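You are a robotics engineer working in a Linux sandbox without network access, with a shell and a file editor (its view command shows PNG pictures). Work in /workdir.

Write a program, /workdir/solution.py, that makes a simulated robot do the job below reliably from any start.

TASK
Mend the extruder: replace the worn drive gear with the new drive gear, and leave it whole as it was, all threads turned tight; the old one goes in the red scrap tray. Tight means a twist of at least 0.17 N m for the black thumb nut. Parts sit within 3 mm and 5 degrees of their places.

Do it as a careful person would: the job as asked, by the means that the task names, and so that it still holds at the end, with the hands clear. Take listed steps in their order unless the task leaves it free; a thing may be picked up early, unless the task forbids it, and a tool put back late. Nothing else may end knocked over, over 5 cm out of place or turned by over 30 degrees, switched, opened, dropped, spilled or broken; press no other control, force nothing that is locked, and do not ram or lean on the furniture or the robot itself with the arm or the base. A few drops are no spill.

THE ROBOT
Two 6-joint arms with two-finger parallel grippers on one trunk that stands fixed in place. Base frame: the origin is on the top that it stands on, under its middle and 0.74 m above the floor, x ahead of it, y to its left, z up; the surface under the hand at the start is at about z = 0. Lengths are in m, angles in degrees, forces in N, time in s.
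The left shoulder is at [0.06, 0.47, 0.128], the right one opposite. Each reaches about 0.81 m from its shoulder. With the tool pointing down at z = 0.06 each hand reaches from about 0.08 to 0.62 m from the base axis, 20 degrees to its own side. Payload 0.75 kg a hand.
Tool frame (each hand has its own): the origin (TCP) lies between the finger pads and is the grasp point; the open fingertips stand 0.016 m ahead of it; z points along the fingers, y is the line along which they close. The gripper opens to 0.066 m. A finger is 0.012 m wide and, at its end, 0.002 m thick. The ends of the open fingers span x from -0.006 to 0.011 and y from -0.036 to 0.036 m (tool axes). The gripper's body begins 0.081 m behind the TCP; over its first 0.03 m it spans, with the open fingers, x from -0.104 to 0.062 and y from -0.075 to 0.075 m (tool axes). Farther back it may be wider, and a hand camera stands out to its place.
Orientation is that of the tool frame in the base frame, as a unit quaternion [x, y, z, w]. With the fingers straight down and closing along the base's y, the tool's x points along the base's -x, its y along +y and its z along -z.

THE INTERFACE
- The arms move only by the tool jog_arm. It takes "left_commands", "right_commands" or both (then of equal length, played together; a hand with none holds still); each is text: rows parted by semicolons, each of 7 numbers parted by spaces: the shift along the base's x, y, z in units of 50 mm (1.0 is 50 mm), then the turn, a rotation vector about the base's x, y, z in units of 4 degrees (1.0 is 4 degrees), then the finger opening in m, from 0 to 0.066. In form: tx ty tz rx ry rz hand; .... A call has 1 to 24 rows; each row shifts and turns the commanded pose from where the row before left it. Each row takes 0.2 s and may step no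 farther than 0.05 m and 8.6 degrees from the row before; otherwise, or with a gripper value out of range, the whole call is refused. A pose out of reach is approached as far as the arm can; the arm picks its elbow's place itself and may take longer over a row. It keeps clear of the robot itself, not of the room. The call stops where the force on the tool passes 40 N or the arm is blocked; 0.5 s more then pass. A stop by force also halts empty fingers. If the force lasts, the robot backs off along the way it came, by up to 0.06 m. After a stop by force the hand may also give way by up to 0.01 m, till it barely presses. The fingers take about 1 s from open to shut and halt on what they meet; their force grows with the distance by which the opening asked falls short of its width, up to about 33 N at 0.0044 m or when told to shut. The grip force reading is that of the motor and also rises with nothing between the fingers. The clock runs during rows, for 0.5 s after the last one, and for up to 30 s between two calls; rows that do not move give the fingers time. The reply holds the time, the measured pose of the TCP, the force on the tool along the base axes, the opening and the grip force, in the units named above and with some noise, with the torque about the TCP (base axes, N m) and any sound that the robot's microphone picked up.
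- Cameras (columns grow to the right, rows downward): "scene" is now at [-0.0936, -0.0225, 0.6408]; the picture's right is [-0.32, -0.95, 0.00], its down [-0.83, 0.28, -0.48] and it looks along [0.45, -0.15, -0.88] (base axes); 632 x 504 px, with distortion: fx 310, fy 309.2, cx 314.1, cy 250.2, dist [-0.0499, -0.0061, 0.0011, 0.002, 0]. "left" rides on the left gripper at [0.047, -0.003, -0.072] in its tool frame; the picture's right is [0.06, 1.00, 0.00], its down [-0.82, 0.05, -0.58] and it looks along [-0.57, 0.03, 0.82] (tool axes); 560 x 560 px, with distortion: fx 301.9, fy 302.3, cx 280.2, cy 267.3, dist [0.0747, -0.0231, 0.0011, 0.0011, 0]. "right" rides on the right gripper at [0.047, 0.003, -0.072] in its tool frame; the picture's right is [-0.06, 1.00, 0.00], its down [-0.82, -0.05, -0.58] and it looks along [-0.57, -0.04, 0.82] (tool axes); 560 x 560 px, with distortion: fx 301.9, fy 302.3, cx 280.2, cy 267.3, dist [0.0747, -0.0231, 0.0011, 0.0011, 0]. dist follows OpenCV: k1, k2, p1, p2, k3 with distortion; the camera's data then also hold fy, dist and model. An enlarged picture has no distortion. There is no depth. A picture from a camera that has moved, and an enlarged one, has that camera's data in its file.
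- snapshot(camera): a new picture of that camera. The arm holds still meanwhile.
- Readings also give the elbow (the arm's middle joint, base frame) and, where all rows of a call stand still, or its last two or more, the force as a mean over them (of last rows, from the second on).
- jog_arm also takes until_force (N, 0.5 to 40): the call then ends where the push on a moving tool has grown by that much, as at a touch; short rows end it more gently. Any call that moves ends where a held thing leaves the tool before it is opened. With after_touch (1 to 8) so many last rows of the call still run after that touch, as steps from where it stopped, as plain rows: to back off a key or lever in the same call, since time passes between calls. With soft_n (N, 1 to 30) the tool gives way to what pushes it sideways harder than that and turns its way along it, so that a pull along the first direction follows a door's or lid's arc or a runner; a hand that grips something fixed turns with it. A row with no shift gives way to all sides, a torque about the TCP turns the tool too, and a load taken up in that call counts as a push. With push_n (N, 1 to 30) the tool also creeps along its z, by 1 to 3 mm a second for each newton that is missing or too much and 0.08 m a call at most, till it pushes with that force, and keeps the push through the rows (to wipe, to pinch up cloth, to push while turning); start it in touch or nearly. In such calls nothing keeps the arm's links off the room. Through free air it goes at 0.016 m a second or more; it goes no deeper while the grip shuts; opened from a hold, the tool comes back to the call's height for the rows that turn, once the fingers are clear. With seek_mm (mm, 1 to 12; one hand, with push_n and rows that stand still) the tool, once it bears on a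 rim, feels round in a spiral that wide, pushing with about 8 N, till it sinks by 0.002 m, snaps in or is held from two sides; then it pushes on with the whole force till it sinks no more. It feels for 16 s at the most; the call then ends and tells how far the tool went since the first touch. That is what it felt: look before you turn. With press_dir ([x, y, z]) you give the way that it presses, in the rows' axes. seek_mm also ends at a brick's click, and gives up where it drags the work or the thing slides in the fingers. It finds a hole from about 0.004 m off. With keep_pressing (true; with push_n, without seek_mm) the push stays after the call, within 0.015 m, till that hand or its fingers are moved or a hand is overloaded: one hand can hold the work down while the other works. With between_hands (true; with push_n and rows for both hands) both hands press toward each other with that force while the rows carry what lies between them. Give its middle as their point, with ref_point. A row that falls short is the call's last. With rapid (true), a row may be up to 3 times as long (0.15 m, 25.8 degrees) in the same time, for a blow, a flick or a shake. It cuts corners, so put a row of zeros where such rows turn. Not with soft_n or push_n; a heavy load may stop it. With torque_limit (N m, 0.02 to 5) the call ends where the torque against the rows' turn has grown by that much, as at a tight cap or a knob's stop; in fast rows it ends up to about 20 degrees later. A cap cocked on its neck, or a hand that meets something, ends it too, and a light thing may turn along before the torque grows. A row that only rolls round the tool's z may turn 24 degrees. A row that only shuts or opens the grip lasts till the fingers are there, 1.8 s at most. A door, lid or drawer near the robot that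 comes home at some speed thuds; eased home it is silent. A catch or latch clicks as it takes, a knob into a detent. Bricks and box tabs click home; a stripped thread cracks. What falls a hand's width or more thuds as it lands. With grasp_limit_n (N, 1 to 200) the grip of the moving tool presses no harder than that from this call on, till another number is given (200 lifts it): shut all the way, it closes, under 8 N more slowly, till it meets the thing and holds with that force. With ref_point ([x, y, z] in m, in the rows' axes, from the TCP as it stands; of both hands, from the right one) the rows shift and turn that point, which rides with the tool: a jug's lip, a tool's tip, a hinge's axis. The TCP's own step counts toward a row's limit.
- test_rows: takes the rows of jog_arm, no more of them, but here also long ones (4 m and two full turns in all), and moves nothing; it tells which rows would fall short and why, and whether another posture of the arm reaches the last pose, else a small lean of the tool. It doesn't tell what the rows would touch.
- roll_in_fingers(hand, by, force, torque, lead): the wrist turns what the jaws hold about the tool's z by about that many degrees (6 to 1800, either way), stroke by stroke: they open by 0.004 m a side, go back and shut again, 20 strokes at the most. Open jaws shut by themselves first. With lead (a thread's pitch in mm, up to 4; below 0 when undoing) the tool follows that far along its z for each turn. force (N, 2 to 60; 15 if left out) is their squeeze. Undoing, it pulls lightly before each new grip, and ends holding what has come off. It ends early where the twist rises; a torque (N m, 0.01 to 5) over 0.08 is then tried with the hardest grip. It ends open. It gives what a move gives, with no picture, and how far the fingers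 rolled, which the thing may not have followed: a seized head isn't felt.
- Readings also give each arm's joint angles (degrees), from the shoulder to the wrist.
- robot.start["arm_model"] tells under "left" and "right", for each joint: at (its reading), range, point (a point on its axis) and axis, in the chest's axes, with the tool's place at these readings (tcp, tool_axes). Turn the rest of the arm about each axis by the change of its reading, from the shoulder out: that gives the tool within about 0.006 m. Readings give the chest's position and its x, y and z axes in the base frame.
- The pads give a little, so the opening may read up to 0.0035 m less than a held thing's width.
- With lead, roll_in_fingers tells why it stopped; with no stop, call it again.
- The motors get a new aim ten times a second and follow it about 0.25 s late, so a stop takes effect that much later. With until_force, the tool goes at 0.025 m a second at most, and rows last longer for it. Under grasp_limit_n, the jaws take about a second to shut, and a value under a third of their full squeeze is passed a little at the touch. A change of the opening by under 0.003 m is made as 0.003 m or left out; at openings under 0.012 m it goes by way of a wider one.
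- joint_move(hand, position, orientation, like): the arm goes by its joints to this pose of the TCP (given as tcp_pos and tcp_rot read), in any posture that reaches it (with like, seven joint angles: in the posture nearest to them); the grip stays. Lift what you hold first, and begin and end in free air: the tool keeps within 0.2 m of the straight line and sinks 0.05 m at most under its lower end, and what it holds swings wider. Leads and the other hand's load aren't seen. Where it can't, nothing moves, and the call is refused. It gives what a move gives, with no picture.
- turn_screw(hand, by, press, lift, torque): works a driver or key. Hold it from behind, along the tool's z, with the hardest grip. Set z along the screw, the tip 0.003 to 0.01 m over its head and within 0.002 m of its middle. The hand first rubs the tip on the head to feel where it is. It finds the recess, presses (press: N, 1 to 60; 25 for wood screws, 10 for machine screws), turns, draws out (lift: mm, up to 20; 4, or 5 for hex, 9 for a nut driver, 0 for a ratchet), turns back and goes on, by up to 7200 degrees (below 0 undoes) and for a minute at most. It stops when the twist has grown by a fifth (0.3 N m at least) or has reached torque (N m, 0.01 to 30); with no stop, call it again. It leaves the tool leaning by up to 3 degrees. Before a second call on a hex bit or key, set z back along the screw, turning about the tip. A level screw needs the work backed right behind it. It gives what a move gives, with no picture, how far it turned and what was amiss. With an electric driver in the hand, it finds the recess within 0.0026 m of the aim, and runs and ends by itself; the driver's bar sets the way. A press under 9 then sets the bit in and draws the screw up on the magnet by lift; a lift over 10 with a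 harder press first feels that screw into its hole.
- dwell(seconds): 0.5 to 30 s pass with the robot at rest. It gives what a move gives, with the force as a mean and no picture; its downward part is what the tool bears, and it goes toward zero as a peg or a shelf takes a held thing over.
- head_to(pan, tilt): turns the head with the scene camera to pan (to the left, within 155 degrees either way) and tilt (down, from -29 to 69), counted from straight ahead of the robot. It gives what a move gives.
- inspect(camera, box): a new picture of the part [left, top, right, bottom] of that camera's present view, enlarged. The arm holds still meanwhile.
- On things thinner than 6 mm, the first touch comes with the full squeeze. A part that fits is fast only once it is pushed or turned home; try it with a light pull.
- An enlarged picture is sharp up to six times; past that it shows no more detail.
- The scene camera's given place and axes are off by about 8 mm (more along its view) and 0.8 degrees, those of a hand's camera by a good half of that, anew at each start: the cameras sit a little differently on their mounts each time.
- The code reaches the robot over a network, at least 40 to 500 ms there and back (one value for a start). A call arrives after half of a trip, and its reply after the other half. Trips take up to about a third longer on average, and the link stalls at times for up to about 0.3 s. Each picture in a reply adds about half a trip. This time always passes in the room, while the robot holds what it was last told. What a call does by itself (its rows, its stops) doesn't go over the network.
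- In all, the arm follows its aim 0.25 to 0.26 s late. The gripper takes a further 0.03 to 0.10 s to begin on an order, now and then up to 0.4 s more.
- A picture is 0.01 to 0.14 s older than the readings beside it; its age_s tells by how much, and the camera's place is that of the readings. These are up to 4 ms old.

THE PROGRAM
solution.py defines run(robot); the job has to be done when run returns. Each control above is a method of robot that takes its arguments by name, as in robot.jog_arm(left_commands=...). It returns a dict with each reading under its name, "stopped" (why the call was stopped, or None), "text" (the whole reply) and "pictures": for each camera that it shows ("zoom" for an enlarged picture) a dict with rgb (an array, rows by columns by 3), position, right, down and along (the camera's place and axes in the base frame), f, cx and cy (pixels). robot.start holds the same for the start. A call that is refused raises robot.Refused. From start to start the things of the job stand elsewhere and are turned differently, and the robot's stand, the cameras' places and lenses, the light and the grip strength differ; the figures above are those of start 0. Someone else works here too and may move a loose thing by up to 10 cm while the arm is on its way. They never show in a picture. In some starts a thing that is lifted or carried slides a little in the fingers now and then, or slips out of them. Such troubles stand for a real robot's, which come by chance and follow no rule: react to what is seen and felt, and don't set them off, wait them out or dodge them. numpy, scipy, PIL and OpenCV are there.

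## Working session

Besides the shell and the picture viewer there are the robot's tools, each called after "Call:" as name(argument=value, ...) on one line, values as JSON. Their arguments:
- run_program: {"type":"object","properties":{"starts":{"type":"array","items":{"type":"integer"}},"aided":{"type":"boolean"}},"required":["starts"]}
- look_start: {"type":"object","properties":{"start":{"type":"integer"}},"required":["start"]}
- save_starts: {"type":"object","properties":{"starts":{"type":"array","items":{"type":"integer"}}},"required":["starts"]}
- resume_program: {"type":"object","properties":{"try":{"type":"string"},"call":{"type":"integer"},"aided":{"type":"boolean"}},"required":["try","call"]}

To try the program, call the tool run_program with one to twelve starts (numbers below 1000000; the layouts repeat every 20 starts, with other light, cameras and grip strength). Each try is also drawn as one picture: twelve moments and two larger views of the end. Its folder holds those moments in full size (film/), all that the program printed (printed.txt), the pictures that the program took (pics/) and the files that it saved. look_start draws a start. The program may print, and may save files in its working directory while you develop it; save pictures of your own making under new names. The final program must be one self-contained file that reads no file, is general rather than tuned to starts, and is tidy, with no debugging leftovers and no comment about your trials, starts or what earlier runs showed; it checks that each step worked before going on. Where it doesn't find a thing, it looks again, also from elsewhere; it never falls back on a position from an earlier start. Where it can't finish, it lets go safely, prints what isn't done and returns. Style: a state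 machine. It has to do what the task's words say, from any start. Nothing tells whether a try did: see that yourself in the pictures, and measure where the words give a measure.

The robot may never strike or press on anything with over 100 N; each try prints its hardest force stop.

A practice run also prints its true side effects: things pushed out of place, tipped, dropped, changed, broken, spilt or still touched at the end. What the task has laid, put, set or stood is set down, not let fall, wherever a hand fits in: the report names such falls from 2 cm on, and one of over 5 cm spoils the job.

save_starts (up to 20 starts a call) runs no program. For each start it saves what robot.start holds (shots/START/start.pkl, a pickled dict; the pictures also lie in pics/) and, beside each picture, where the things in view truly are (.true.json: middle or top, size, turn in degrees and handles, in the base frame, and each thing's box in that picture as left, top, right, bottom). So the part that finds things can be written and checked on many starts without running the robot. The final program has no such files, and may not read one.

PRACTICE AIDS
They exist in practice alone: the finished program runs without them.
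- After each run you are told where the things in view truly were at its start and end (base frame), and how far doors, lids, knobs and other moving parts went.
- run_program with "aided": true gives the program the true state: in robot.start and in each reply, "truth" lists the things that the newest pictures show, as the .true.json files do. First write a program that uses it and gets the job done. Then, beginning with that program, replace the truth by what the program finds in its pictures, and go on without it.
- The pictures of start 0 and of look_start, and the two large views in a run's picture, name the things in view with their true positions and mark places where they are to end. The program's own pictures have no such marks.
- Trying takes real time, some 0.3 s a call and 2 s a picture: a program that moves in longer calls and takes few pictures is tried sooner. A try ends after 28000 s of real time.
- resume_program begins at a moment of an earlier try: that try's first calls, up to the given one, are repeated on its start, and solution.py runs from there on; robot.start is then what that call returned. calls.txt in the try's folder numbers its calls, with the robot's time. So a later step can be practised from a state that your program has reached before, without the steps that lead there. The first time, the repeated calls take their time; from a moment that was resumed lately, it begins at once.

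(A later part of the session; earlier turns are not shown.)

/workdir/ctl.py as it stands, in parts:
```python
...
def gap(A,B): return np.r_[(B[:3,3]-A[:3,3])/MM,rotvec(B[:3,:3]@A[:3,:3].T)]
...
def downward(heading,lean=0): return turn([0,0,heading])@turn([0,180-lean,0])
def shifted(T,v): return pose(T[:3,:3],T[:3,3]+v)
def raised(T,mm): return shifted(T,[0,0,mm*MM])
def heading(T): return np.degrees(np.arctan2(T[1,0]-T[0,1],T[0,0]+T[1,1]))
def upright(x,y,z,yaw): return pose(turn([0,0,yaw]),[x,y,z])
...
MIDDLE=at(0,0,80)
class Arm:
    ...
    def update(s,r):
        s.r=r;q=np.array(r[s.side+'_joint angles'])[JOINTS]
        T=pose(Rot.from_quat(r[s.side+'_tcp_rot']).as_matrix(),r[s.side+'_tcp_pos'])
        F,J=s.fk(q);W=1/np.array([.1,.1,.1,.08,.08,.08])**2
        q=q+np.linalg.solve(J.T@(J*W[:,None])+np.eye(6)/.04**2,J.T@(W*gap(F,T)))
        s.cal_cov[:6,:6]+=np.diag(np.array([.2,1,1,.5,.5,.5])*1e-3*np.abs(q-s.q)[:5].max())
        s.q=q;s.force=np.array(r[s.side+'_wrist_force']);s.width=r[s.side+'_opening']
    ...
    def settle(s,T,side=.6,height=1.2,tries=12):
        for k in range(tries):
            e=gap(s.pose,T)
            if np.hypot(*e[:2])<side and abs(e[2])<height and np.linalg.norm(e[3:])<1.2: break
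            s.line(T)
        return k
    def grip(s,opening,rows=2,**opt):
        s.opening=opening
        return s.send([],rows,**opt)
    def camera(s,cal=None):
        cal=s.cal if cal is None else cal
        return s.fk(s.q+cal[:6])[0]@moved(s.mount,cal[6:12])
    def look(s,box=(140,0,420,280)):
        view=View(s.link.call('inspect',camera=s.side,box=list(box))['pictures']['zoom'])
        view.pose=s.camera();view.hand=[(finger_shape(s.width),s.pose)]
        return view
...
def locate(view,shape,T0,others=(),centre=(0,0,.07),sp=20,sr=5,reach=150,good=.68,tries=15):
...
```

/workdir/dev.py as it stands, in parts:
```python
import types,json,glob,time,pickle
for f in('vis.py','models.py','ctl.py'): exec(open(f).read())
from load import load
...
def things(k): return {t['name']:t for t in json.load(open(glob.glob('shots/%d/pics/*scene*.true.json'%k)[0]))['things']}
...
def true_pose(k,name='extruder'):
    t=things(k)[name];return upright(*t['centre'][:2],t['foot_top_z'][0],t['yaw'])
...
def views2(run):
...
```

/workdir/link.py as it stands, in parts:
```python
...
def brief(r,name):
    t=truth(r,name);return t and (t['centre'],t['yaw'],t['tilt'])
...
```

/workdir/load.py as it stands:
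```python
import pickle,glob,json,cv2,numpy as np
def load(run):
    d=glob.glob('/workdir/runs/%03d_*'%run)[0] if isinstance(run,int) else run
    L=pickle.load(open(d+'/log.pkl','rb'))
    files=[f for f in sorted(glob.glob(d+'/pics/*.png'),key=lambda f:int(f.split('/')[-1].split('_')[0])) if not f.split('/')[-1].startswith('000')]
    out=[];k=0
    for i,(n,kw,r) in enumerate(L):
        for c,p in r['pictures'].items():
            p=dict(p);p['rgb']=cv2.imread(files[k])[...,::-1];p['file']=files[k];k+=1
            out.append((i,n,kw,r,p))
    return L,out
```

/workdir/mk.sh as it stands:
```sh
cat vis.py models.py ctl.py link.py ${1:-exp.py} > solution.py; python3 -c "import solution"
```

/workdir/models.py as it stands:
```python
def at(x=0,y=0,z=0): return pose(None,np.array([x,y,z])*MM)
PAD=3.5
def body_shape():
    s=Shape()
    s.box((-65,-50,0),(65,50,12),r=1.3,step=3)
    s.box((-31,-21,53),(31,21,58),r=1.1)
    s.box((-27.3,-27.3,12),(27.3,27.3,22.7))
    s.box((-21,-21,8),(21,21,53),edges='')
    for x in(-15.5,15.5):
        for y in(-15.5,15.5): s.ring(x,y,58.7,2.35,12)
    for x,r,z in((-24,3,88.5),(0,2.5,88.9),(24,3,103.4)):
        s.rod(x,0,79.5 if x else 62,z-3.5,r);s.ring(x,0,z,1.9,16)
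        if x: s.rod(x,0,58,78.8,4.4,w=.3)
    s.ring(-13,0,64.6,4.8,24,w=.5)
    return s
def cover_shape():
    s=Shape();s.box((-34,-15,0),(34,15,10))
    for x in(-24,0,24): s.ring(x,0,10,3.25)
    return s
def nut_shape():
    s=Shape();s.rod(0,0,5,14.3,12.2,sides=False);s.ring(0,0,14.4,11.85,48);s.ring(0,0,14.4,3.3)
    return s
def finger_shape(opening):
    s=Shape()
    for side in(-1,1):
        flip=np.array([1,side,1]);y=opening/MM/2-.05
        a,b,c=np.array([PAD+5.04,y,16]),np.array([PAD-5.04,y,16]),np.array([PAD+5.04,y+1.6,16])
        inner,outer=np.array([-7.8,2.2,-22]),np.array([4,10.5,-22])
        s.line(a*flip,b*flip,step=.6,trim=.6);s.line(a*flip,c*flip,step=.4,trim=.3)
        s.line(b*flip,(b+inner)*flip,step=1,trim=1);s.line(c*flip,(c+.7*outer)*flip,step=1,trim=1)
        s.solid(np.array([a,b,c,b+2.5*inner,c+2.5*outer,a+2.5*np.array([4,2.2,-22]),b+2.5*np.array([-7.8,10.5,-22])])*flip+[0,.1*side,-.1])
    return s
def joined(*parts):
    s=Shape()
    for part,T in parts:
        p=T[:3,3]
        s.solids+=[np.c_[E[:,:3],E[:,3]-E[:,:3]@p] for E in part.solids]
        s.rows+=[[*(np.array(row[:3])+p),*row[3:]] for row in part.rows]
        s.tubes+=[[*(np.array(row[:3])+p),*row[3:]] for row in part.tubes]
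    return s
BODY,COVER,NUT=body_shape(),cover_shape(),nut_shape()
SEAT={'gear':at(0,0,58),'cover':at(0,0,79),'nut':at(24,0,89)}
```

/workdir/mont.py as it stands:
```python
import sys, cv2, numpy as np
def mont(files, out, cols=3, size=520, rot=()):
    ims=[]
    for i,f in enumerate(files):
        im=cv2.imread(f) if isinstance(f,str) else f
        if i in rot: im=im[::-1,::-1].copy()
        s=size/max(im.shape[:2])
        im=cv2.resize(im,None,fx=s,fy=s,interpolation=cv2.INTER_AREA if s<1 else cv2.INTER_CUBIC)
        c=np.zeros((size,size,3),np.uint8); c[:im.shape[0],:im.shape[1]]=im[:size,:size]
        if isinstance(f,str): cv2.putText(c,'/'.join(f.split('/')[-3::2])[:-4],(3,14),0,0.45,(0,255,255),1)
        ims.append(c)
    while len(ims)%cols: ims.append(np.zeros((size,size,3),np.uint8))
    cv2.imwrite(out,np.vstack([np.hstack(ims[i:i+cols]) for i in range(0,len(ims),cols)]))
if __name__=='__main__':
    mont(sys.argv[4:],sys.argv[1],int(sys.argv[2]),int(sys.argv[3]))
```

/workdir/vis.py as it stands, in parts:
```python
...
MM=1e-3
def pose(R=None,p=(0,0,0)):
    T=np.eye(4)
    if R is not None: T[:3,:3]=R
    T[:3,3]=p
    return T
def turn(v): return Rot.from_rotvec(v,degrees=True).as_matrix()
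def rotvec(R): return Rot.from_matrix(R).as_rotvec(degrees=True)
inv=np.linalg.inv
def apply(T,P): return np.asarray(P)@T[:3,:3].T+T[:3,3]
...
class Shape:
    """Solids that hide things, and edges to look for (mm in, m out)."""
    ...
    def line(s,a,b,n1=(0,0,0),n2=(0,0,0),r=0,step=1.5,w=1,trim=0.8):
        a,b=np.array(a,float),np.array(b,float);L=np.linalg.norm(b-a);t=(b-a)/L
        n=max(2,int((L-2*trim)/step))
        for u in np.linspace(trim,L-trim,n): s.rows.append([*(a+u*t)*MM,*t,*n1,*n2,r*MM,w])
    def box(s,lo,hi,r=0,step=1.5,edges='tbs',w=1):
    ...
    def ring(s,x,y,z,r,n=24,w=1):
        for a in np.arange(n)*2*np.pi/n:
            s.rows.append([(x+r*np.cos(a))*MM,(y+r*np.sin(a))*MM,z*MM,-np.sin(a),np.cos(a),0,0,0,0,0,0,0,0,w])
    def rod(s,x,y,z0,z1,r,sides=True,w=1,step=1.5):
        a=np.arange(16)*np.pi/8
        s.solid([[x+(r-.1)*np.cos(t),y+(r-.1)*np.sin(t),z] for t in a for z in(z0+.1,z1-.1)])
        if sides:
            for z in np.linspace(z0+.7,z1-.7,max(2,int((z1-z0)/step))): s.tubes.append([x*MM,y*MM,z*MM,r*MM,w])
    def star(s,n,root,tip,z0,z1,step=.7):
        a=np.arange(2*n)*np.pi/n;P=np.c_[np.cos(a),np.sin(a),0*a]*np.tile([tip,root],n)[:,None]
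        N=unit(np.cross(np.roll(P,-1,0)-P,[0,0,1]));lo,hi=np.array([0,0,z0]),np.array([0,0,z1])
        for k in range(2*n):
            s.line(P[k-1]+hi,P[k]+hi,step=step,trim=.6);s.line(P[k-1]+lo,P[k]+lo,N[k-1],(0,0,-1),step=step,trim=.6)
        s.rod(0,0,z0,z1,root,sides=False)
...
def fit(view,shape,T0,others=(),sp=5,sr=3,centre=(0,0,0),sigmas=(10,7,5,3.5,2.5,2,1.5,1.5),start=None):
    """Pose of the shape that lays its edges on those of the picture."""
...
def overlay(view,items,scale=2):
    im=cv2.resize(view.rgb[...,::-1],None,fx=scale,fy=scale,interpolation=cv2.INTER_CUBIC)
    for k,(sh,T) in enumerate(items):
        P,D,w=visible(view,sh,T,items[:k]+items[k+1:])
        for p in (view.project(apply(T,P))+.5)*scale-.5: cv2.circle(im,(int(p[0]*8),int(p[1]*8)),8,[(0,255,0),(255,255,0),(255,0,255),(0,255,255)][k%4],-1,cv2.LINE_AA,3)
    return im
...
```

View /workdir/tmp/a.png

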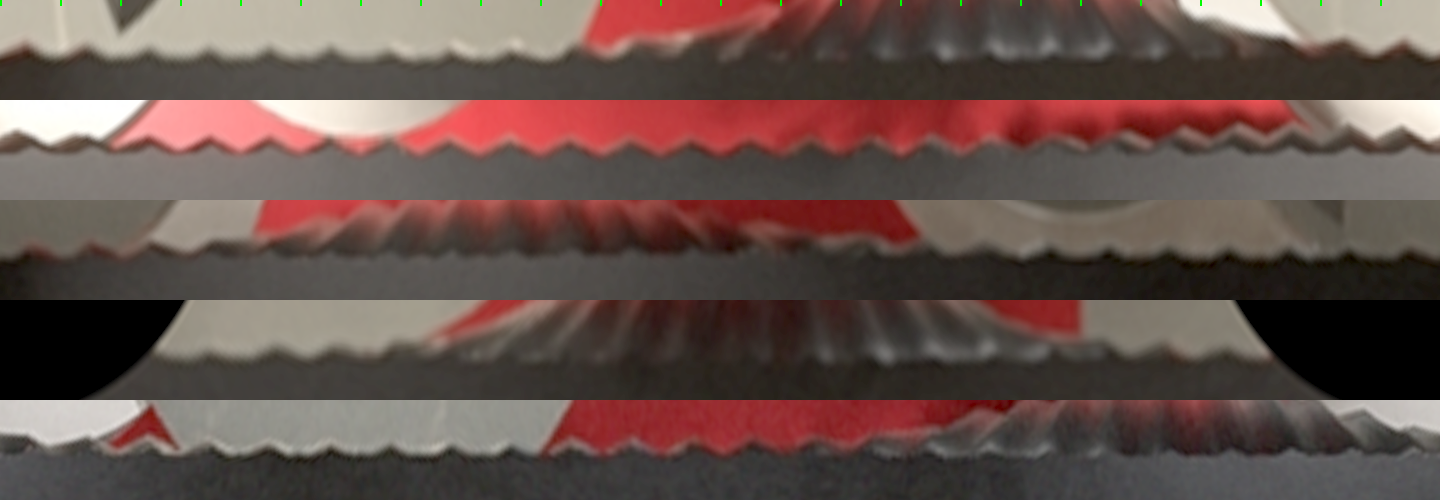

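```bash
cd /workdir; python3 - <<'EOF'
s=open('models.py').read()
a=s.index("def body_shape");b=s.index("def finger_shape")
s=s[:a]+'''def body_shape():
    s=Shape()
    s.box((-65,-50,0),(65,50,11.6),r=.6,step=3)
    s.box((-31.05,-21,51.8),(31.05,21,57.7),r=1.4)
    s.box((-27.35,-27.35,11.6),(27.35,27.35,22.4))
    s.box((-21,-21,8),(21,21,52),edges='')
    for x in(-15.55,15.55):
        for y in(-15.55,15.55): s.ring(x,y,58.2,2.42,12)
    for x,r,z in((-24,3.05,87.9),(0,2.55,87.9),(24,3.05,102.4)):
        s.rod(x,0,79.5 if x else 62,z-3,r);s.ring(x,0,z,1.95,16)
        if x: s.rod(x,0,58,78.8,4.5,w=.3)
    s.ring(-12.9,0,64,4.7,24,w=.5)
    return s
def cover_shape():
    s=Shape();s.box((-34,-15,0),(34,15,10))
    for x in(-24,0,24): s.ring(x,0,10,3.25)
    return s
def nut_shape():
    s=Shape();s.star(24,11.6,12.25,4.4,14,step=.5);s.ring(0,0,14,3.3)
    return s
def gear_shape():
    s=Shape();s.star(17,9.05,10.8,8.3,20);s.ring(0,0,20,2.75,w=2);s.rod(0,0,0,8,7,sides=False)
    return s
'''+s[b:]
s=s.replace("BODY,COVER,NUT=body_shape(),cover_shape(),nut_shape()","BODY,COVER,NUT,GEAR=body_shape(),cover_shape(),nut_shape(),gear_shape()")
open('models.py','w').write(s)
EOF
cat > an15.py <<'EOF'
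exec(open('dev.py').read())
def part(v,M,T,period,c,others,sr=.5):
    return max([fit(v,M,T@pose(turn([0,0,a])),others,centre=(0,0,c),sp=4,sr=np.array([sr,sr,6]),sigmas=(5,3.5,2.5,2,1.5,1.5)) for a in np.arange(4)*period/4],key=lambda f:f[1])
def show(tag,S,X,sc,c): print(tag,'%.2f'%sc,gap(at(0,0,c),inv(S)@X@at(0,0,c))[:5])
m,V=views2(15);E=m['E'];WH=joined((BODY,at()),(COVER,SEAT['cover']))
for k,v in enumerate(V[1:]):
    z=max(0,(k-3)*.833-.3)
    T,sc,_=locate(v,WH,E,v.hand+[(NUT,E@SEAT['nut']@at(0,0,z))],good=.6,tries=2);S=T@SEAT['nut']@at(0,0,z)
    X,s2,_=part(v,NUT,S,15,.014,v.hand);show('nut %.2f'%sc,S,X,s2,14)
    if k<4: X,s2,_=fit(v,COVER,T@SEAT['cover'],v.hand+[(NUT,S)],sp=4,sr=2,centre=(0,0,.01));show('   cover',T@SEAT['cover'],X,s2,10)
m,V=views2(17);E=m['E']
for v in V[5:8]:
    T,sc,_=fit(v,BODY,E,v.hand+[(COVER,E@SEAT['cover'])],sp=3,sr=.3,centre=(0,0,.07));S=T@SEAT['cover']
    X,s2,_=fit(v,COVER,S,v.hand+[(BODY,T)],sp=4,sr=2,centre=(0,0,.01));show('cover %.2f'%sc,S,X,s2,10)
m,V2=views2(18)
for v in V[-8:]+V2[:2]:
    T,sc,_=fit(v,BODY,E,v.hand+[(GEAR,E@SEAT['gear'])],sp=3,sr=1,centre=(0,0,.07));S=T@SEAT['gear']
    X,s2,_=part(v,GEAR,S,21.2,.02,v.hand+[(BODY,T)]);show('gear %.2f'%sc,S,X,s2,20)
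EOF
time python3 an15.py
```

```text
nut 0.73 0.76 [ 0.46 -0.1   2.5  -0.04  0.11]
   cover 0.84 [ 0.05  0.    0.37 -0.18 -0.45]
nut 0.81 0.70 [ 0.28 -0.12 -0.22  0.18  0.07]
   cover 0.89 [ 0.01 -0.01  0.07  0.56 -0.01]
nut 0.84 0.67 [ 0.34  0.45 -0.56 -0.11  0.02]
   cover 0.89 [ 0.02  0.11  0.07 -1.47  0.25]
nut 0.73 0.62 [ 0.36  0.11 -0.69 -0.05  0.12]
   cover 0.86 [ 0.08 -0.03  0.1  -0.36  0.77]
nut 0.72 0.53 [ 0.42 -0.38 -0.45  0.26  0.17]
nut 0.73 0.58 [ 0.44 -0.39 -0.5   0.25  0.17]
nut 0.73 0.56 [ 0.43 -0.38 -0.46  0.23  0.14]
nut 0.73 0.54 [ 0.43 -0.33 -0.41  0.22  0.13]
nut 0.73 0.54 [ 0.44 -0.34 -0.36  0.22  0.14]
nut 0.72 0.56 [ 0.43 -0.38 -0.42  0.23  0.13]
nut 0.73 0.53 [ 0.43 -0.37 -0.38  0.24  0.15]
nut 0.72 0.56 [ 0.74 -0.1  -0.61  0.22  0.15]
cover 0.79 0.71 [ 0.11  0.07  0.77  0.04 -0.34]
cover 0.72 0.82 [ 0.09 -0.06  0.16  0.08 -0.71]
cover 0.76 0.74 [-0.19  0.29 -0.97  0.37 -0.95]
gear 0.73 0.57 [ 0.34  0.17 -0.01 -0.02  0.03]
gear 0.77 0.62 [-0.08 -0.35  1.34 -0.05 -0.01]
gear 0.76 0.54 [ 0.12  0.31  0.83 -0.04  0.  ]
gear 0.72 0.72 [ 0.06 -0.12  0.31  0.13 -0.02]
gear 0.71 0.66 [-0.03 -0.73 -0.84  0.06  0.02]
gear 0.61 0.59 [-0.57 -0.48 -0.24  0.02 -0.05]
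gear 0.66 0.61 [-0.4   0.43 -0.37 -0.05 -0.01]
gear 0.73 0.56 [ 0.    0.63 -0.67 -0.03  0.01]
gear 0.68 0.46 [-0.78  0.08 -0.9   0.   -0.04]
gear 0.70 0.64 [-1.14  0.4  -1.22  0.02 -0.01]
real	0m4.718s
user	0m4.701s
sys	0m0.188s
```

```bash
cd /workdir; cat > job0.py <<'EOF'
FLIP=pose(turn([180,0,0]))
def box_around(A,P,half):
    C=apply(inv(A.camera()),P);x,y=np.clip(C[:2]/C[2]*302+[280,267],half,560-half).astype(int)
    return int(x-half),int(y-half),int(x+half),int(y+half)
def part_fit(v,M,T,period,c,others,sp=4,sr=.5,search=False):
    R=np.array([sr,sr,6 if period else 3]);out=[]
    for a in np.arange(4)*period/4 if period else [0]:
        S=T@pose(turn([0,0,a]))
        out.append(locate(v,M,S,others,(0,0,c*MM),sp,R,100,.9,1) if search else fit(v,M,S,others,sp,R,(0,0,c*MM),(7,5,3.5,2.5,2,1.5,1.5)))
    return max(out,key=lambda f:f[1])
SPEC={'gear':(GEAR,21.18,20,9,.04,30),'cover':(COVER,0,10,2,.05,23.4),'nut':(NUT,15,14,3,.04,13.4)}
def pick(A,name,T,h):
    M,period,top,tips,op,_=SPEC[name];A.opening=op
    def G():
        x=2.5 if name=='nut' else PAD
        return pose(downward(heading(T)+h if name=='cover' else h),apply(T,[0,0,(tips+16)*MM]))@at(-x)
    A.line(raised(G(),40))
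    v=A.look(box_around(A,T[:3,3],140));T2,sc,_=part_fit(v,M,T,period,top,v.hand,8,search=True);print('pick',name,'%.2f'%sc,gap(T,T2));T=T2
    A.line(raised(G(),15),G(),step=8);A.settle(G(),.8,1)
    v=A.look(box_around(A,T[:3,3],105 if period else 170));T2,sc,_=part_fit(v,M,T,period,top,v.hand);print(' near %.2f'%sc,gap(T,T2));T=T2
    A.grip(0,1);X=inv(A.pose)@T;print(' width',A.width,X[:3,3]*1e3);X[1,3]=0
    A.line(raised(A.pose,30),step=10)
    return held(A,name,X)
def held(A,name,X):
    M,period,top,tips,op,_=SPEC[name];T=A.pose@X
    v=A.look(box_around(A,T[:3,3],105 if period else 170));T2,sc,_=part_fit(v,M,T,period,top,v.hand,1,1.5);print(' held %.2f'%sc,gap(X,inv(A.pose)@T2))
    return inv(A.pose)@T2
def insert(K,A,name,X,E,h,static):
    M,period,top,tips,op,depth=SPEC[name]
    def G(z):
        S=E@SEAT[name]
        if period: S=S@pose(turn([0,0,h-heading(S@inv(X)@pose(turn([0,180,0])))]))
        return raised(S@inv(X),z)
    A.line(raised(A.pose,130-A.pose[2,3]/MM),G(depth+30),step=30)
    for z in(depth+30,depth+6):
        A.line(G(z));v=A.look();E2,sc,_=fit(v,static,E,v.hand+[(M,A.pose@X)],3,1,(0,0,.08));print(' body %.2f'%sc,gap(E@MIDDLE,E2@MIDDLE));E=E2
    X=held(A,name,X)
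    n=A.settle(G(depth+4),.4,2);print(' settled',n,gap(G(depth+4),A.pose))
    for z in(depth-3,depth-10,0,-4):
        if z<0 and z>-4: continue
        A.line(G(z),step=3,learn=False);print(K.n,' to',z,gap(G(z),A.pose),A.force)
    A.look();print(brief(K.last,{'gear':'new drive gear','cover':'extruder cover','nut':'black thumb nut'}[name]))
    return X,E
EOF
cat > exp1.py <<'EOF'
RESUME=(18,192)
def main(K):
    R=K.arms['right'];L=K.arms['left'];E=K.mem['E'];EL=K.mem['EL'];yaw=heading(E)
    X=pick(L,'gear',upright(.234+EL[0,3]-.238,.17+EL[1,3],.006,0),yaw)
    insert(K,L,'gear',X,EL,yaw,BODY)
    L.grip(.04,3);L.line(raised(L.pose,20),raised(L.pose,70),step=10);L.look();print(brief(K.last,'new drive gear'))
    L.line(pose(downward(-60),[0.2,0.33,0.2]))
    R.line(pose(downward(70),[.13,-.27,.15]))
    X=pick(R,'cover',upright(.13-.001,-.27-.003,0,70-180),180)
    X,E=insert(K,R,'cover',X,E,0,joined((BODY,at()),(GEAR,SEAT['gear'])))
    R.grip(.05,3);R.line(raised(R.pose,20),raised(R.pose,60),step=10);R.look();print(brief(K.last,'extruder cover'))
    R.line(pose(downward(70),[.14,-.2,.15]))
    X=pick(R,'nut',upright(.141,-.201,0,0),70)
    X,E=insert(K,R,'nut',X,E,yaw+270,joined((BODY,at()),(COVER,SEAT['cover'])))
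    K.mem.update(E=E,X=X)
EOF
cat job0.py exp1.py > exp.py; sh mk.sh
```

```text
(no output)
```

Call:
resume_program(try="018_start1", call=192, aided=true)

```text
start 1: the program ran to its end; ended at 542 s after 83 calls; force stops 0; side effects: ex nut is still touched; picture: runs/019_start1/film.png
truly, at the start (base frame, m): extruder middle [0.238, 0.0, 0.051], turned -96.0 degrees; new drive gear middle [0.234, 0.17, 0.016], turned -86.0 degrees; extruder cover middle [0.238, 0.0, 0.084], turned -96.0 degrees; black thumb nut middle [0.236, -0.024, 0.096], turned -96.0 degrees; scrap top [0.24, -0.185, 0.004], turned -105.0 degrees; extruder leaflet middle [0.476, -0.073, 0.133], turned -90.0 degrees; red scrap tray middle [0.24, -0.185, 0.013], turned -105.0 degrees; blue parts tray middle [0.234, 0.17, 0.006], turned -86.0 degrees; teal refill coil middle [0.45, 0.42, 0.018], turned -172.0 degrees
truly, at the end (base frame, m): extruder middle [0.238, 0.0, 0.051], turned -96.0 degrees; new drive gear middle [0.238, 0.0, 0.068], turned -96.0 degrees; extruder cover middle [0.238, 0.0, 0.084], turned -96.0 degrees; black thumb nut middle [0.237, -0.022, 0.108], turned 30.0 degrees; worn drive gear middle [0.237, -0.184, 0.014], turned -109.0 degrees; scrap top [0.24, -0.185, 0.004], turned -105.0 degrees; red scrap tray middle [0.24, -0.185, 0.013], turned -105.0 degrees; blue parts tray middle [0.234, 0.17, 0.006], turned -86.0 degrees; extruder leaflet middle [0.476, -0.073, 0.133], turned -90.0 degrees; teal refill coil middle [0.45, 0.42, 0.018], turned -172.0 degrees
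pick gear 0.79 [ 0.41 -1.23 -3.51  0.1  -0.01  2.42]
 near 0.81 [-0.09 -0.46  1.74  0.27 -0.12 21.04]
 width 0.0205 [ 3.52 -0.33 23.48]
 held 0.81 [0.11 0.02 0.06 0.29 0.35 0.1 ]
 body 0.78 [-0.51 -0.06 -0.55  0.27 -0.3   0.01]
 body 0.69 [-0.13 -0.37  0.51 -0.13 -0.01 -0.07]
 held 0.78 [  0.03  -0.    -0.05  -0.27   0.14 -21.09]
 settled 11 [-0.3   0.72  0.16 -0.2  -0.02 -0.07]
221  to 27 [ 0.06  0.36  2.3  -0.41 -0.19 -0.08] [ 0.8 -2.8  5.5]
222  to 20 [ 0.93 -0.45  7.58 -0.87 -0.4  -0.07] [  4.9 -14.7  18.6]
223  to 0 [-0.78 -3.48 16.41 -2.17 -0.71 -0.1 ] [ 0.8 -5.4 14.7]
224  to -4 [-0.35 -2.51  4.53 -1.43 -0.21 -0.17] [-6.2  5.3  1.2]
([0.238, 0.0, 0.073], -96.0, 1)
([0.238, 0.0, 0.068], -96.0, 0)
pick cover 0.83 [ 0.84 -1.45 -0.15 -0.13 -0.01  0.05]
 near 0.84 [ 0.1   0.07  0.11 -0.21  0.07 -0.17]
 width 0.0295 [ 3.75 -0.31 17.66]
 held 0.83 [-0.31  0.01 -0.19 -0.45 -0.36  0.  ]
 body 0.85 [ 0.08  0.29  0.81 -0.66  0.57  0.05]
 body 0.81 [ 0.39  0.06  0.08  0.57 -0.18 -0.02]
 held 0.80 [ 0.06 -0.04  0.04  0.37  0.4  -0.07]
 settled 2 [ 0.1  -0.09  0.35  0.02  0.07  0.09]
247  to 20.4 [ 0.53  0.56  3.46  0.37 -0.01  0.13] [ 4.6 10.9  4.8]
248  to 13.399999999999999 [ 0.14 -0.    1.4   0.15  0.08  0.12] [2.3 4.7 5.6]
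249  to 0 [ 0.38  0.28  2.48 -0.08  0.18  0.1 ] [1.3 2.4 5.1]
250  to -4 [ 0.14  0.32  4.01 -0.02  0.04  0.08] [4.  9.4 4.3]
([0.238, 0.0, 0.084], -96.0, 0)
([0.238, 0.0, 0.084], -96.0, 0)
pick nut 0.64 [ 0.16 -0.73 -1.49  0.   -0.02 10.55]
 near 0.61 [ 0.32  0.58  0.68 -0.02  0.1   0.53]
 width 0.023 [ 2.11 -0.73 18.13]
 held 0.65 [  0.29  -0.08  -0.24   0.06   0.68 -14.15]
 body 0.74 [-0.36  0.2  -0.76 -0.04 -0.2   0.07]
 body 0.72 [ 0.18 -0.21 -0.01 -0.05 -0.07 -0.03]
 held 0.73 [  0.21  -0.04  -0.31   0.17   0.41 -14.54]
 settled 2 [-0.12 -0.25  0.24  0.23  0.12  0.07]
271  to 10.4 [0.45 0.99 2.54 0.29 0.1  0.04] [1.2 2.4 8.7]
272  to 3.4000000000000004 [ 0.49  0.97  9.56  0.73 -0.23  0.01] [ 3.9  8.9 13.1]
273  to 0 [ 0.85  1.26 12.36  1.09 -0.4   0.07] [ 1.2  1.5 17.7]
274  to -4 [ 1.33  1.36 15.87  1.21 -0.56  0.08] [ 3.7  4.7 22.3]
([0.237, -0.022, 0.108], 30.0, 3)
```

```bash
cd /workdir; cat > an16.py <<'EOF'
exec(open('dev.py').read());exec(open('job0.py').read())
m,V=views2(19);EL=m['EL'];ims=[]
v=V[5];X=inv(v.d['pose'])@part_fit(v,GEAR,v.d['pose']@at(3.6,0,23.5)@FLIP,21.18,20,v.hand)[0];print(X[:3,3]*1e3,rotvec(X[:3,:3]@FLIP[:3,:3]))
v=V[6];T,sc,_=part_fit(v,GEAR,v.d['pose']@X,21.18,20,v.hand,5,3,True);X2=inv(v.d['pose'])@T;print(sc,X2[:3,3]*1e3,rotvec(X2[:3,:3]@FLIP[:3,:3]))
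E,sc,_=locate(v,BODY,EL,v.hand+[(GEAR,T)],good=.6,tries=2);print(sc,gap(EL@MIDDLE,E@MIDDLE),gap(E@SEAT['gear'],T))
mont([V[i].file for i in(3,4,5)]+[overlay(v,[(BODY,E),(GEAR,T)]+v.hand,1)]+[V[i].file for i in(-4,-3,-2,-1)],'tmp/a.png',4,500)
EOF
python3 an16.py
```

```text
[ 3.55  0.11 23.48] [ -0.03   0.3  -25.59]
0.5327876299675066 [ 5.02  0.12 19.04] [  0.02   2.43 -37.47]
0.7227171213431066 [-0.73 -0.86  0.98 -0.1  -0.24 -0.18] [   0.08   -1.1     3.84    0.62    0.17 -142.59]
```

View /workdir/tmp/a.png

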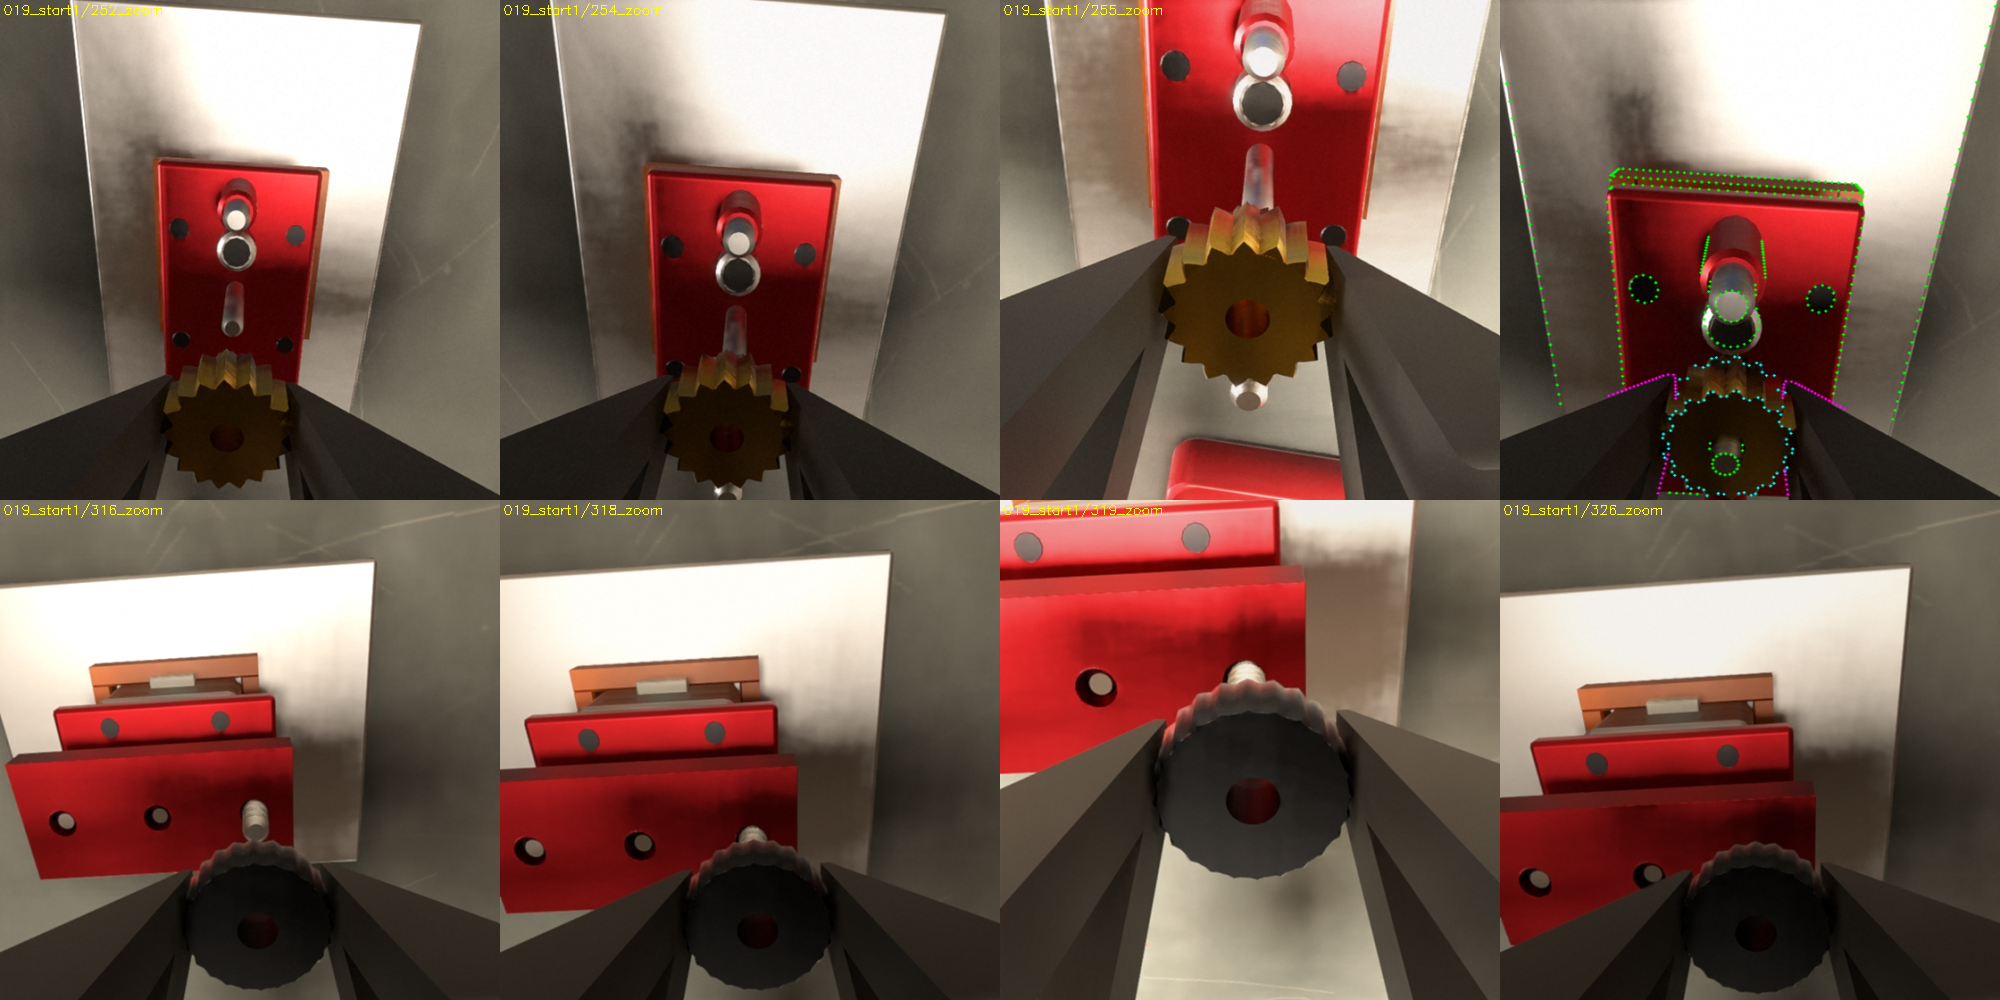

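```bash
cd /workdir; cat > exp1.py <<'EOF'
RESUME=(19,220)
def main(K):
    A=K.arms['left'];E=K.mem['EL'];name='gear';depth=30;M=GEAR
    X=held(A,name,at(3.6,0,23.5)@FLIP)
    v=A.look();E,sc,_=fit(v,BODY,E,v.hand+[(M,A.pose@X)],3,1,(0,0,.08));S=E@SEAT[name]
    S=S@pose(turn([0,0,heading(A.pose@X)-heading(S)]));rng=np.random.default_rng(1);out=[]
    for k in range(30):
        off=np.r_[rng.normal(0,.7,2),0]*MM
        G=lambda z:shifted(raised(S@inv(X),depth+z),off)
        A.line(G(5),step=5);A.settle(G(4),.5,1.5,4);tr=[]
        for z in np.arange(2.5,-9,-1.5):
            A.line(G(z),step=5,learn=z>0);e=gap(raised(S,depth),A.pose@X);tr.append(np.r_[z,e,A.force])
            if e[2]<-5 or e[2]-z>4.5: break
        tr=np.array(tr);out.append(tr);print(tr[-1,:4],end='')
        if k%3==2: print()
    pickle.dump(out,open('pecks.pkl','wb'));A.line(G(5));held(A,name,X)
EOF
cat job0.py exp1.py > exp.py; sh mk.sh
```

```text
(no output)
```

Call:
resume_program(try="019_start1", call=220, aided=true)

```text
start 1: the program ran to its end; ended at 912 s after 331 calls; force stops 0; side effects: ex gear is still touched; picture: runs/020_start1/film.png
truly, at the start (base frame, m): extruder middle [0.238, 0.0, 0.051], turned -96.0 degrees; new drive gear middle [0.234, 0.17, 0.016], turned -86.0 degrees; extruder cover middle [0.238, 0.0, 0.084], turned -96.0 degrees; black thumb nut middle [0.236, -0.024, 0.096], turned -96.0 degrees; scrap top [0.24, -0.185, 0.004], turned -105.0 degrees; extruder leaflet middle [0.476, -0.073, 0.133], turned -90.0 degrees; red scrap tray middle [0.24, -0.185, 0.013], turned -105.0 degrees; blue parts tray middle [0.234, 0.17, 0.006], turned -86.0 degrees; teal refill coil middle [0.45, 0.42, 0.018], turned -172.0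 degrees
truly, at the end (base frame, m): extruder middle [0.238, 0.0, 0.051], turned -96.0 degrees; new drive gear middle [0.238, 0.001, 0.104], turned -94.0 degrees; extruder cover middle [0.116, -0.27, 0.005], turned -108.0 degrees; black thumb nut middle [0.125, -0.198, 0.007], turned -70.0 degrees; worn drive gear middle [0.237, -0.184, 0.014], turned -109.0 degrees; scrap top [0.24, -0.185, 0.004], turned -105.0 degrees; blue parts tray middle [0.234, 0.17, 0.006], turned -86.0 degrees; red scrap tray middle [0.24, -0.185, 0.013], turned -105.0 degrees; extruder leaflet middle [0.476, -0.073, 0.133], turned -90.0 degrees
 held 0.79 [  0.05   0.04  -0.03   0.12   0.65 -25.37]
[-6.5   0.73 -0.35 -1.86][-8.    0.31 -1.41 -7.33][-6.5   1.26 -0.04 -2.  ]
[-8.    0.09 -1.26 -3.03][-8.   -0.05 -1.32 -4.75][-8.    0.21 -0.06 -2.13]
[-8.   -0.08 -1.09 -4.88][-8.    0.   -0.37 -1.92][-8.   -0.23 -1.08 -4.35]
[-8.   -0.26 -1.02 -4.75][-8.    0.3  -0.76 -2.81][-8.    1.43 -0.7  -2.1 ]
[-8.   -1.68 -2.4  -2.26][-8.   -0.51 -1.38 -6.39][-8.    0.43 -0.7  -2.33]
[-8.    1.87 -1.72 -2.44][-8.    0.25  0.96 -2.25][-8.    0.28  0.37 -2.42]
[-6.5  -0.36 -1.35 -6.29][-8.   -0.13 -0.72 -2.36][-8.   -0.3  -1.72 -3.31]
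[-8.   -0.   -0.34 -2.46][-8.    0.18 -0.47 -2.64][-8.   -0.09 -1.24 -5.44]
[-8.    0.96 -0.54 -2.48][-6.5   0.21 -1.29 -5.12][-8.    0.27 -1.7  -3.34]
[-8.   -0.13 -1.39 -6.  ][-8.    0.92 -0.45 -2.54][-8.   -0.61 -0.36 -2.84]
 held 0.78 [ 0.22  0.05 -0.45  0.    0.32  7.  ]
```

```bash
cd /workdir; python3 - <<'EOF'
import pickle,numpy as np
np.set_printoptions(precision=2, suppress=True, linewidth=200)
P=pickle.load(open('runs/020_start1/pecks.pkl','rb'))
for k in(1,5,7,13,18,23): print(k);print(P[k])
EOF
```

```text
1
[[  2.5   -0.02  -1.18   3.44  -0.42  -0.15   0.2    5.7  -13.     4.6 ]
 [  1.     0.72  -2.68   0.99  -0.38  -0.22   0.1   -5.8   15.4   -2.6 ]
 [ -0.5    0.76  -0.85   0.01  -0.03  -0.12   0.15   5.5  -14.8    4.6 ]
 [ -2.     0.87  -1.26  -0.28  -0.1   -0.15   0.14   4.   -13.1    4.5 ]
 [ -3.5    0.76  -0.82  -2.08  -0.07  -0.14   0.14   4.1  -13.6    4.7 ]
 [ -5.     0.69  -0.88  -2.28  -0.09  -0.15   0.14   3.   -10.     2.  ]
 [ -6.5    0.17  -1.4   -2.98  -0.21  -0.07   0.13   2.8  -12.7    6.2 ]
 [ -8.     0.31  -1.41  -7.33  -0.42  -0.15   0.14   4.2  -13.5    4.6 ]]
5
[[  2.5   -0.02   0.05   2.29  -0.1   -0.13   0.12   6.3  -14.5    4.3 ]
 [  1.    -0.22   0.4    0.99  -0.06  -0.11   0.11   5.3  -15.4    4.3 ]
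 [ -0.5    0.05  -0.35   0.77  -0.26  -0.2    0.1    3.5  -11.7    4.8 ]
 [ -2.     0.13   0.26  -0.94  -0.22  -0.19   0.12   5.6  -14.     4.3 ]
 [ -3.5    0.03   0.29  -2.04  -0.23  -0.19   0.12   4.3  -16.3    5.8 ]
 [ -5.     0.1    0.21  -2.02  -0.32  -0.21   0.13   2.6  -10.2    7.2 ]
 [ -6.5    0.18   0.11  -2.01  -0.38  -0.11   0.11  -5.1   11.7    2.8 ]
 [ -8.     0.21  -0.06  -2.13  -0.36  -0.1    0.11  -0.9    3.4    9.2 ]]
7
[[  2.5   -0.36   0.75   1.46   0.09  -0.05   0.21   3.9  -15.1    3.8 ]
 [  1.    -0.26   0.75   1.14   0.06  -0.06   0.22   3.7  -15.     3.4 ]
 [ -0.5   -0.02   0.26   0.12  -0.11  -0.14   0.21   4.4  -13.     5.2 ]
 [ -2.    -0.06   0.64  -2.16  -0.14   0.05  -0.25   3.5  -10.5    3.9 ]
 [ -3.5   -0.07   0.53  -2.2   -0.21   0.04  -0.24   6.5  -17.4    9.1 ]
 [ -5.    -0.04   0.45  -2.23  -0.25   0.03  -0.24   3.5   -9.9    7.7 ]
 [ -6.5    0.17  -0.16  -2.21  -0.81  -0.3   -0.22   7.1  -18.7   11.5 ]
 [ -8.     0.    -0.37  -1.92  -0.86  -0.32  -0.24  -3.9    9.4    5.1 ]]
13
[[  2.5   -0.62   0.27   3.48  -0.07   0.08   0.07   1.4   -7.5    2.1 ]
 [  1.    -0.49  -0.22   2.77  -0.22   0.04   0.08   4.4  -12.6    4.7 ]
 [ -0.5   -0.56  -0.37   1.25  -0.3   -0.     0.05   4.3  -11.1    4.5 ]
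 [ -2.    -0.56   0.45  -2.16  -0.43  -0.06   0.07   7.2  -19.9    8.6 ]
 [ -3.5   -0.31   0.23  -2.15  -0.37  -0.12   0.05  -7.6   21.8   -2.5 ]
 [ -5.    -0.22  -0.09  -2.12  -0.41  -0.11   0.05  -5.5   16.5    1.1 ]
 [ -6.5    0.    -0.7   -2.12  -0.54  -0.18   0.05  -3.1    7.8    6.8 ]
 [ -8.    -0.51  -1.38  -6.39  -0.41  -0.02   0.04  -0.4   -0.3    5.3 ]]
18
[[  2.5    0.    -1.48   4.31  -0.22   0.     0.05   4.4  -12.6    4.5 ]
 [  1.     0.01  -1.71   4.02  -0.27   0.01   0.05   3.3   -7.1    4.2 ]
 [ -0.5   -0.35  -1.22   0.91  -0.24   0.01   0.03   4.9  -12.5    4.1 ]
 [ -2.    -0.35  -1.53  -0.11  -0.35  -0.01   0.03   5.1  -14.1    5.4 ]
 [ -3.5   -0.32  -1.87  -0.62  -0.44  -0.05   0.02   4.1  -11.     4.2 ]
 [ -5.    -0.59  -2.03  -1.9   -0.5   -0.04   0.1    4.1  -12.     4.8 ]
 [ -6.5   -0.36  -1.35  -6.29  -0.13   0.06   0.04  -0.2    0.9    3.2 ]]
23
[[  2.5    0.22  -0.25   2.45  -0.32  -0.21   0.03   4.5  -15.3    3.9 ]
 [  1.     0.23  -0.32   1.58  -0.41  -0.23   0.02   5.9  -15.1    3.8 ]
 [ -0.5    0.37  -0.94   1.84  -0.51  -0.26   0.04  -4.2   12.4   -0.9 ]
 [ -2.     0.14  -0.68  -0.14  -0.13  -0.04   0.07  -6.    16.3   -2.9 ]
 [ -3.5    0.05  -0.9   -2.24  -0.25  -0.07   0.14   5.9  -16.2    3.7 ]
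 [ -5.    -0.2   -1.04  -3.11  -0.34  -0.1    0.12   6.5  -15.8    4.9 ]
 [ -6.5   -0.19  -1.07  -4.41  -0.37  -0.11   0.1    5.1  -15.9    4.5 ]
 [ -8.    -0.09  -1.24  -5.44  -0.49  -0.16   0.1    4.8  -15.1    3.1 ]]
```

```bash
cd /workdir; cat > an17.py <<'EOF'
exec(open('dev.py').read());exec(open('job0.py').read())
m,V=views2(20);EL=m['EL'];L=pickle.load(open('runs/020_start1/log.pkl','rb'))
X=inv(V[0].d['pose'])@part_fit(V[0],GEAR,V[0].d['pose']@at(3.6,0,23.5)@FLIP,21.18,20,V[0].hand,1,1.5)[0]
E=fit(V[1],BODY,EL,V[1].hand+[(GEAR,V[1].d['pose']@X)],3,1,(0,0,.08))[0];E0=true_pose(1)
D=[]
for n,kw,r in L[:120]:
    t=[t for t in r.get('truth',[]) if t['name']=='new drive gear']
    if t: D.append(np.r_[(apply(r['dev']['left']['pose']@X,[0,0,.01])-apply(E,[0,0,.088]))*1e3,(np.array(t[0]['centre'])-apply(E0,[0,0,.088]))*1e3])
D=np.array(D);print(len(D),D[:8]);d=D[:,3:]-D[:,:3];print(d.mean(0),d.std(0))
print(X[:3,3]*1e3)
for k in range(6): print(things(k)['extruder'],things(k)['new drive gear']['size'])
EOF
python3 an17.py
```

```text
120 [[-0.16  0.73 14.1   0.    2.   15.  ]
 [-0.16  0.73 14.1   0.    2.   15.  ]
 [ 1.26  0.97 14.75  1.    2.   16.  ]
 [ 0.6   0.28 14.73  1.    1.   15.  ]
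 [ 0.6   0.04 13.92  1.    1.   15.  ]
 [ 1.52 -0.31 13.8   2.    1.   15.  ]
 [ 1.61 -0.38 10.87  2.    0.   12.  ]
 [ 0.59  0.31  8.07  1.    1.    9.  ]]
[0.35 0.97 1.04] [0.33 0.29 0.25]
[ 3.65  0.04 23.47]
{'name': 'extruder', 'centre': [0.32, 0.005, 0.051], 'size': [0.13, 0.1, 0.102], 'yaw': -112.0, 'tilt': 0, 'foot_top_z': [0.0, 0.102], 'box': [221, 211, 282, 255]} [0.022, 0.021, 0.02]
{'name': 'extruder', 'centre': [0.238, 0.0, 0.051], 'size': [0.13, 0.1, 0.102], 'yaw': -96.0, 'tilt': 0, 'foot_top_z': [0.0, 0.102], 'box': [252, 251, 316, 301]} [0.022, 0.021, 0.02]
{'name': 'extruder', 'centre': [0.366, -0.007, 0.051], 'size': [0.13, 0.1, 0.102], 'yaw': -63.0, 'tilt': 0, 'foot_top_z': [0.0, 0.102], 'box': [247, 244, 318, 306]} [0.022, 0.021, 0.02]
{'name': 'extruder', 'centre': [0.206, 0.026, 0.051], 'size': [0.13, 0.1, 0.102], 'yaw': -148.0, 'tilt': 0, 'foot_top_z': [0.0, 0.102], 'box': [216, 253, 300, 334]} [0.022, 0.021, 0.02]
{'name': 'extruder', 'centre': [0.289, 0.04, 0.051], 'size': [0.13, 0.1, 0.102], 'yaw': -96.0, 'tilt': 0, 'foot_top_z': [0.0, 0.102], 'box': [280, 271, 345, 320]} [0.022, 0.021, 0.02]
{'name': 'extruder', 'centre': [0.281, 0.001, 0.051], 'size': [0.13, 0.1, 0.102], 'yaw': -47.0, 'tilt': 0, 'foot_top_z': [0.0, 0.102], 'box': [272, 231, 350, 299]} [0.022, 0.021, 0.02]
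```

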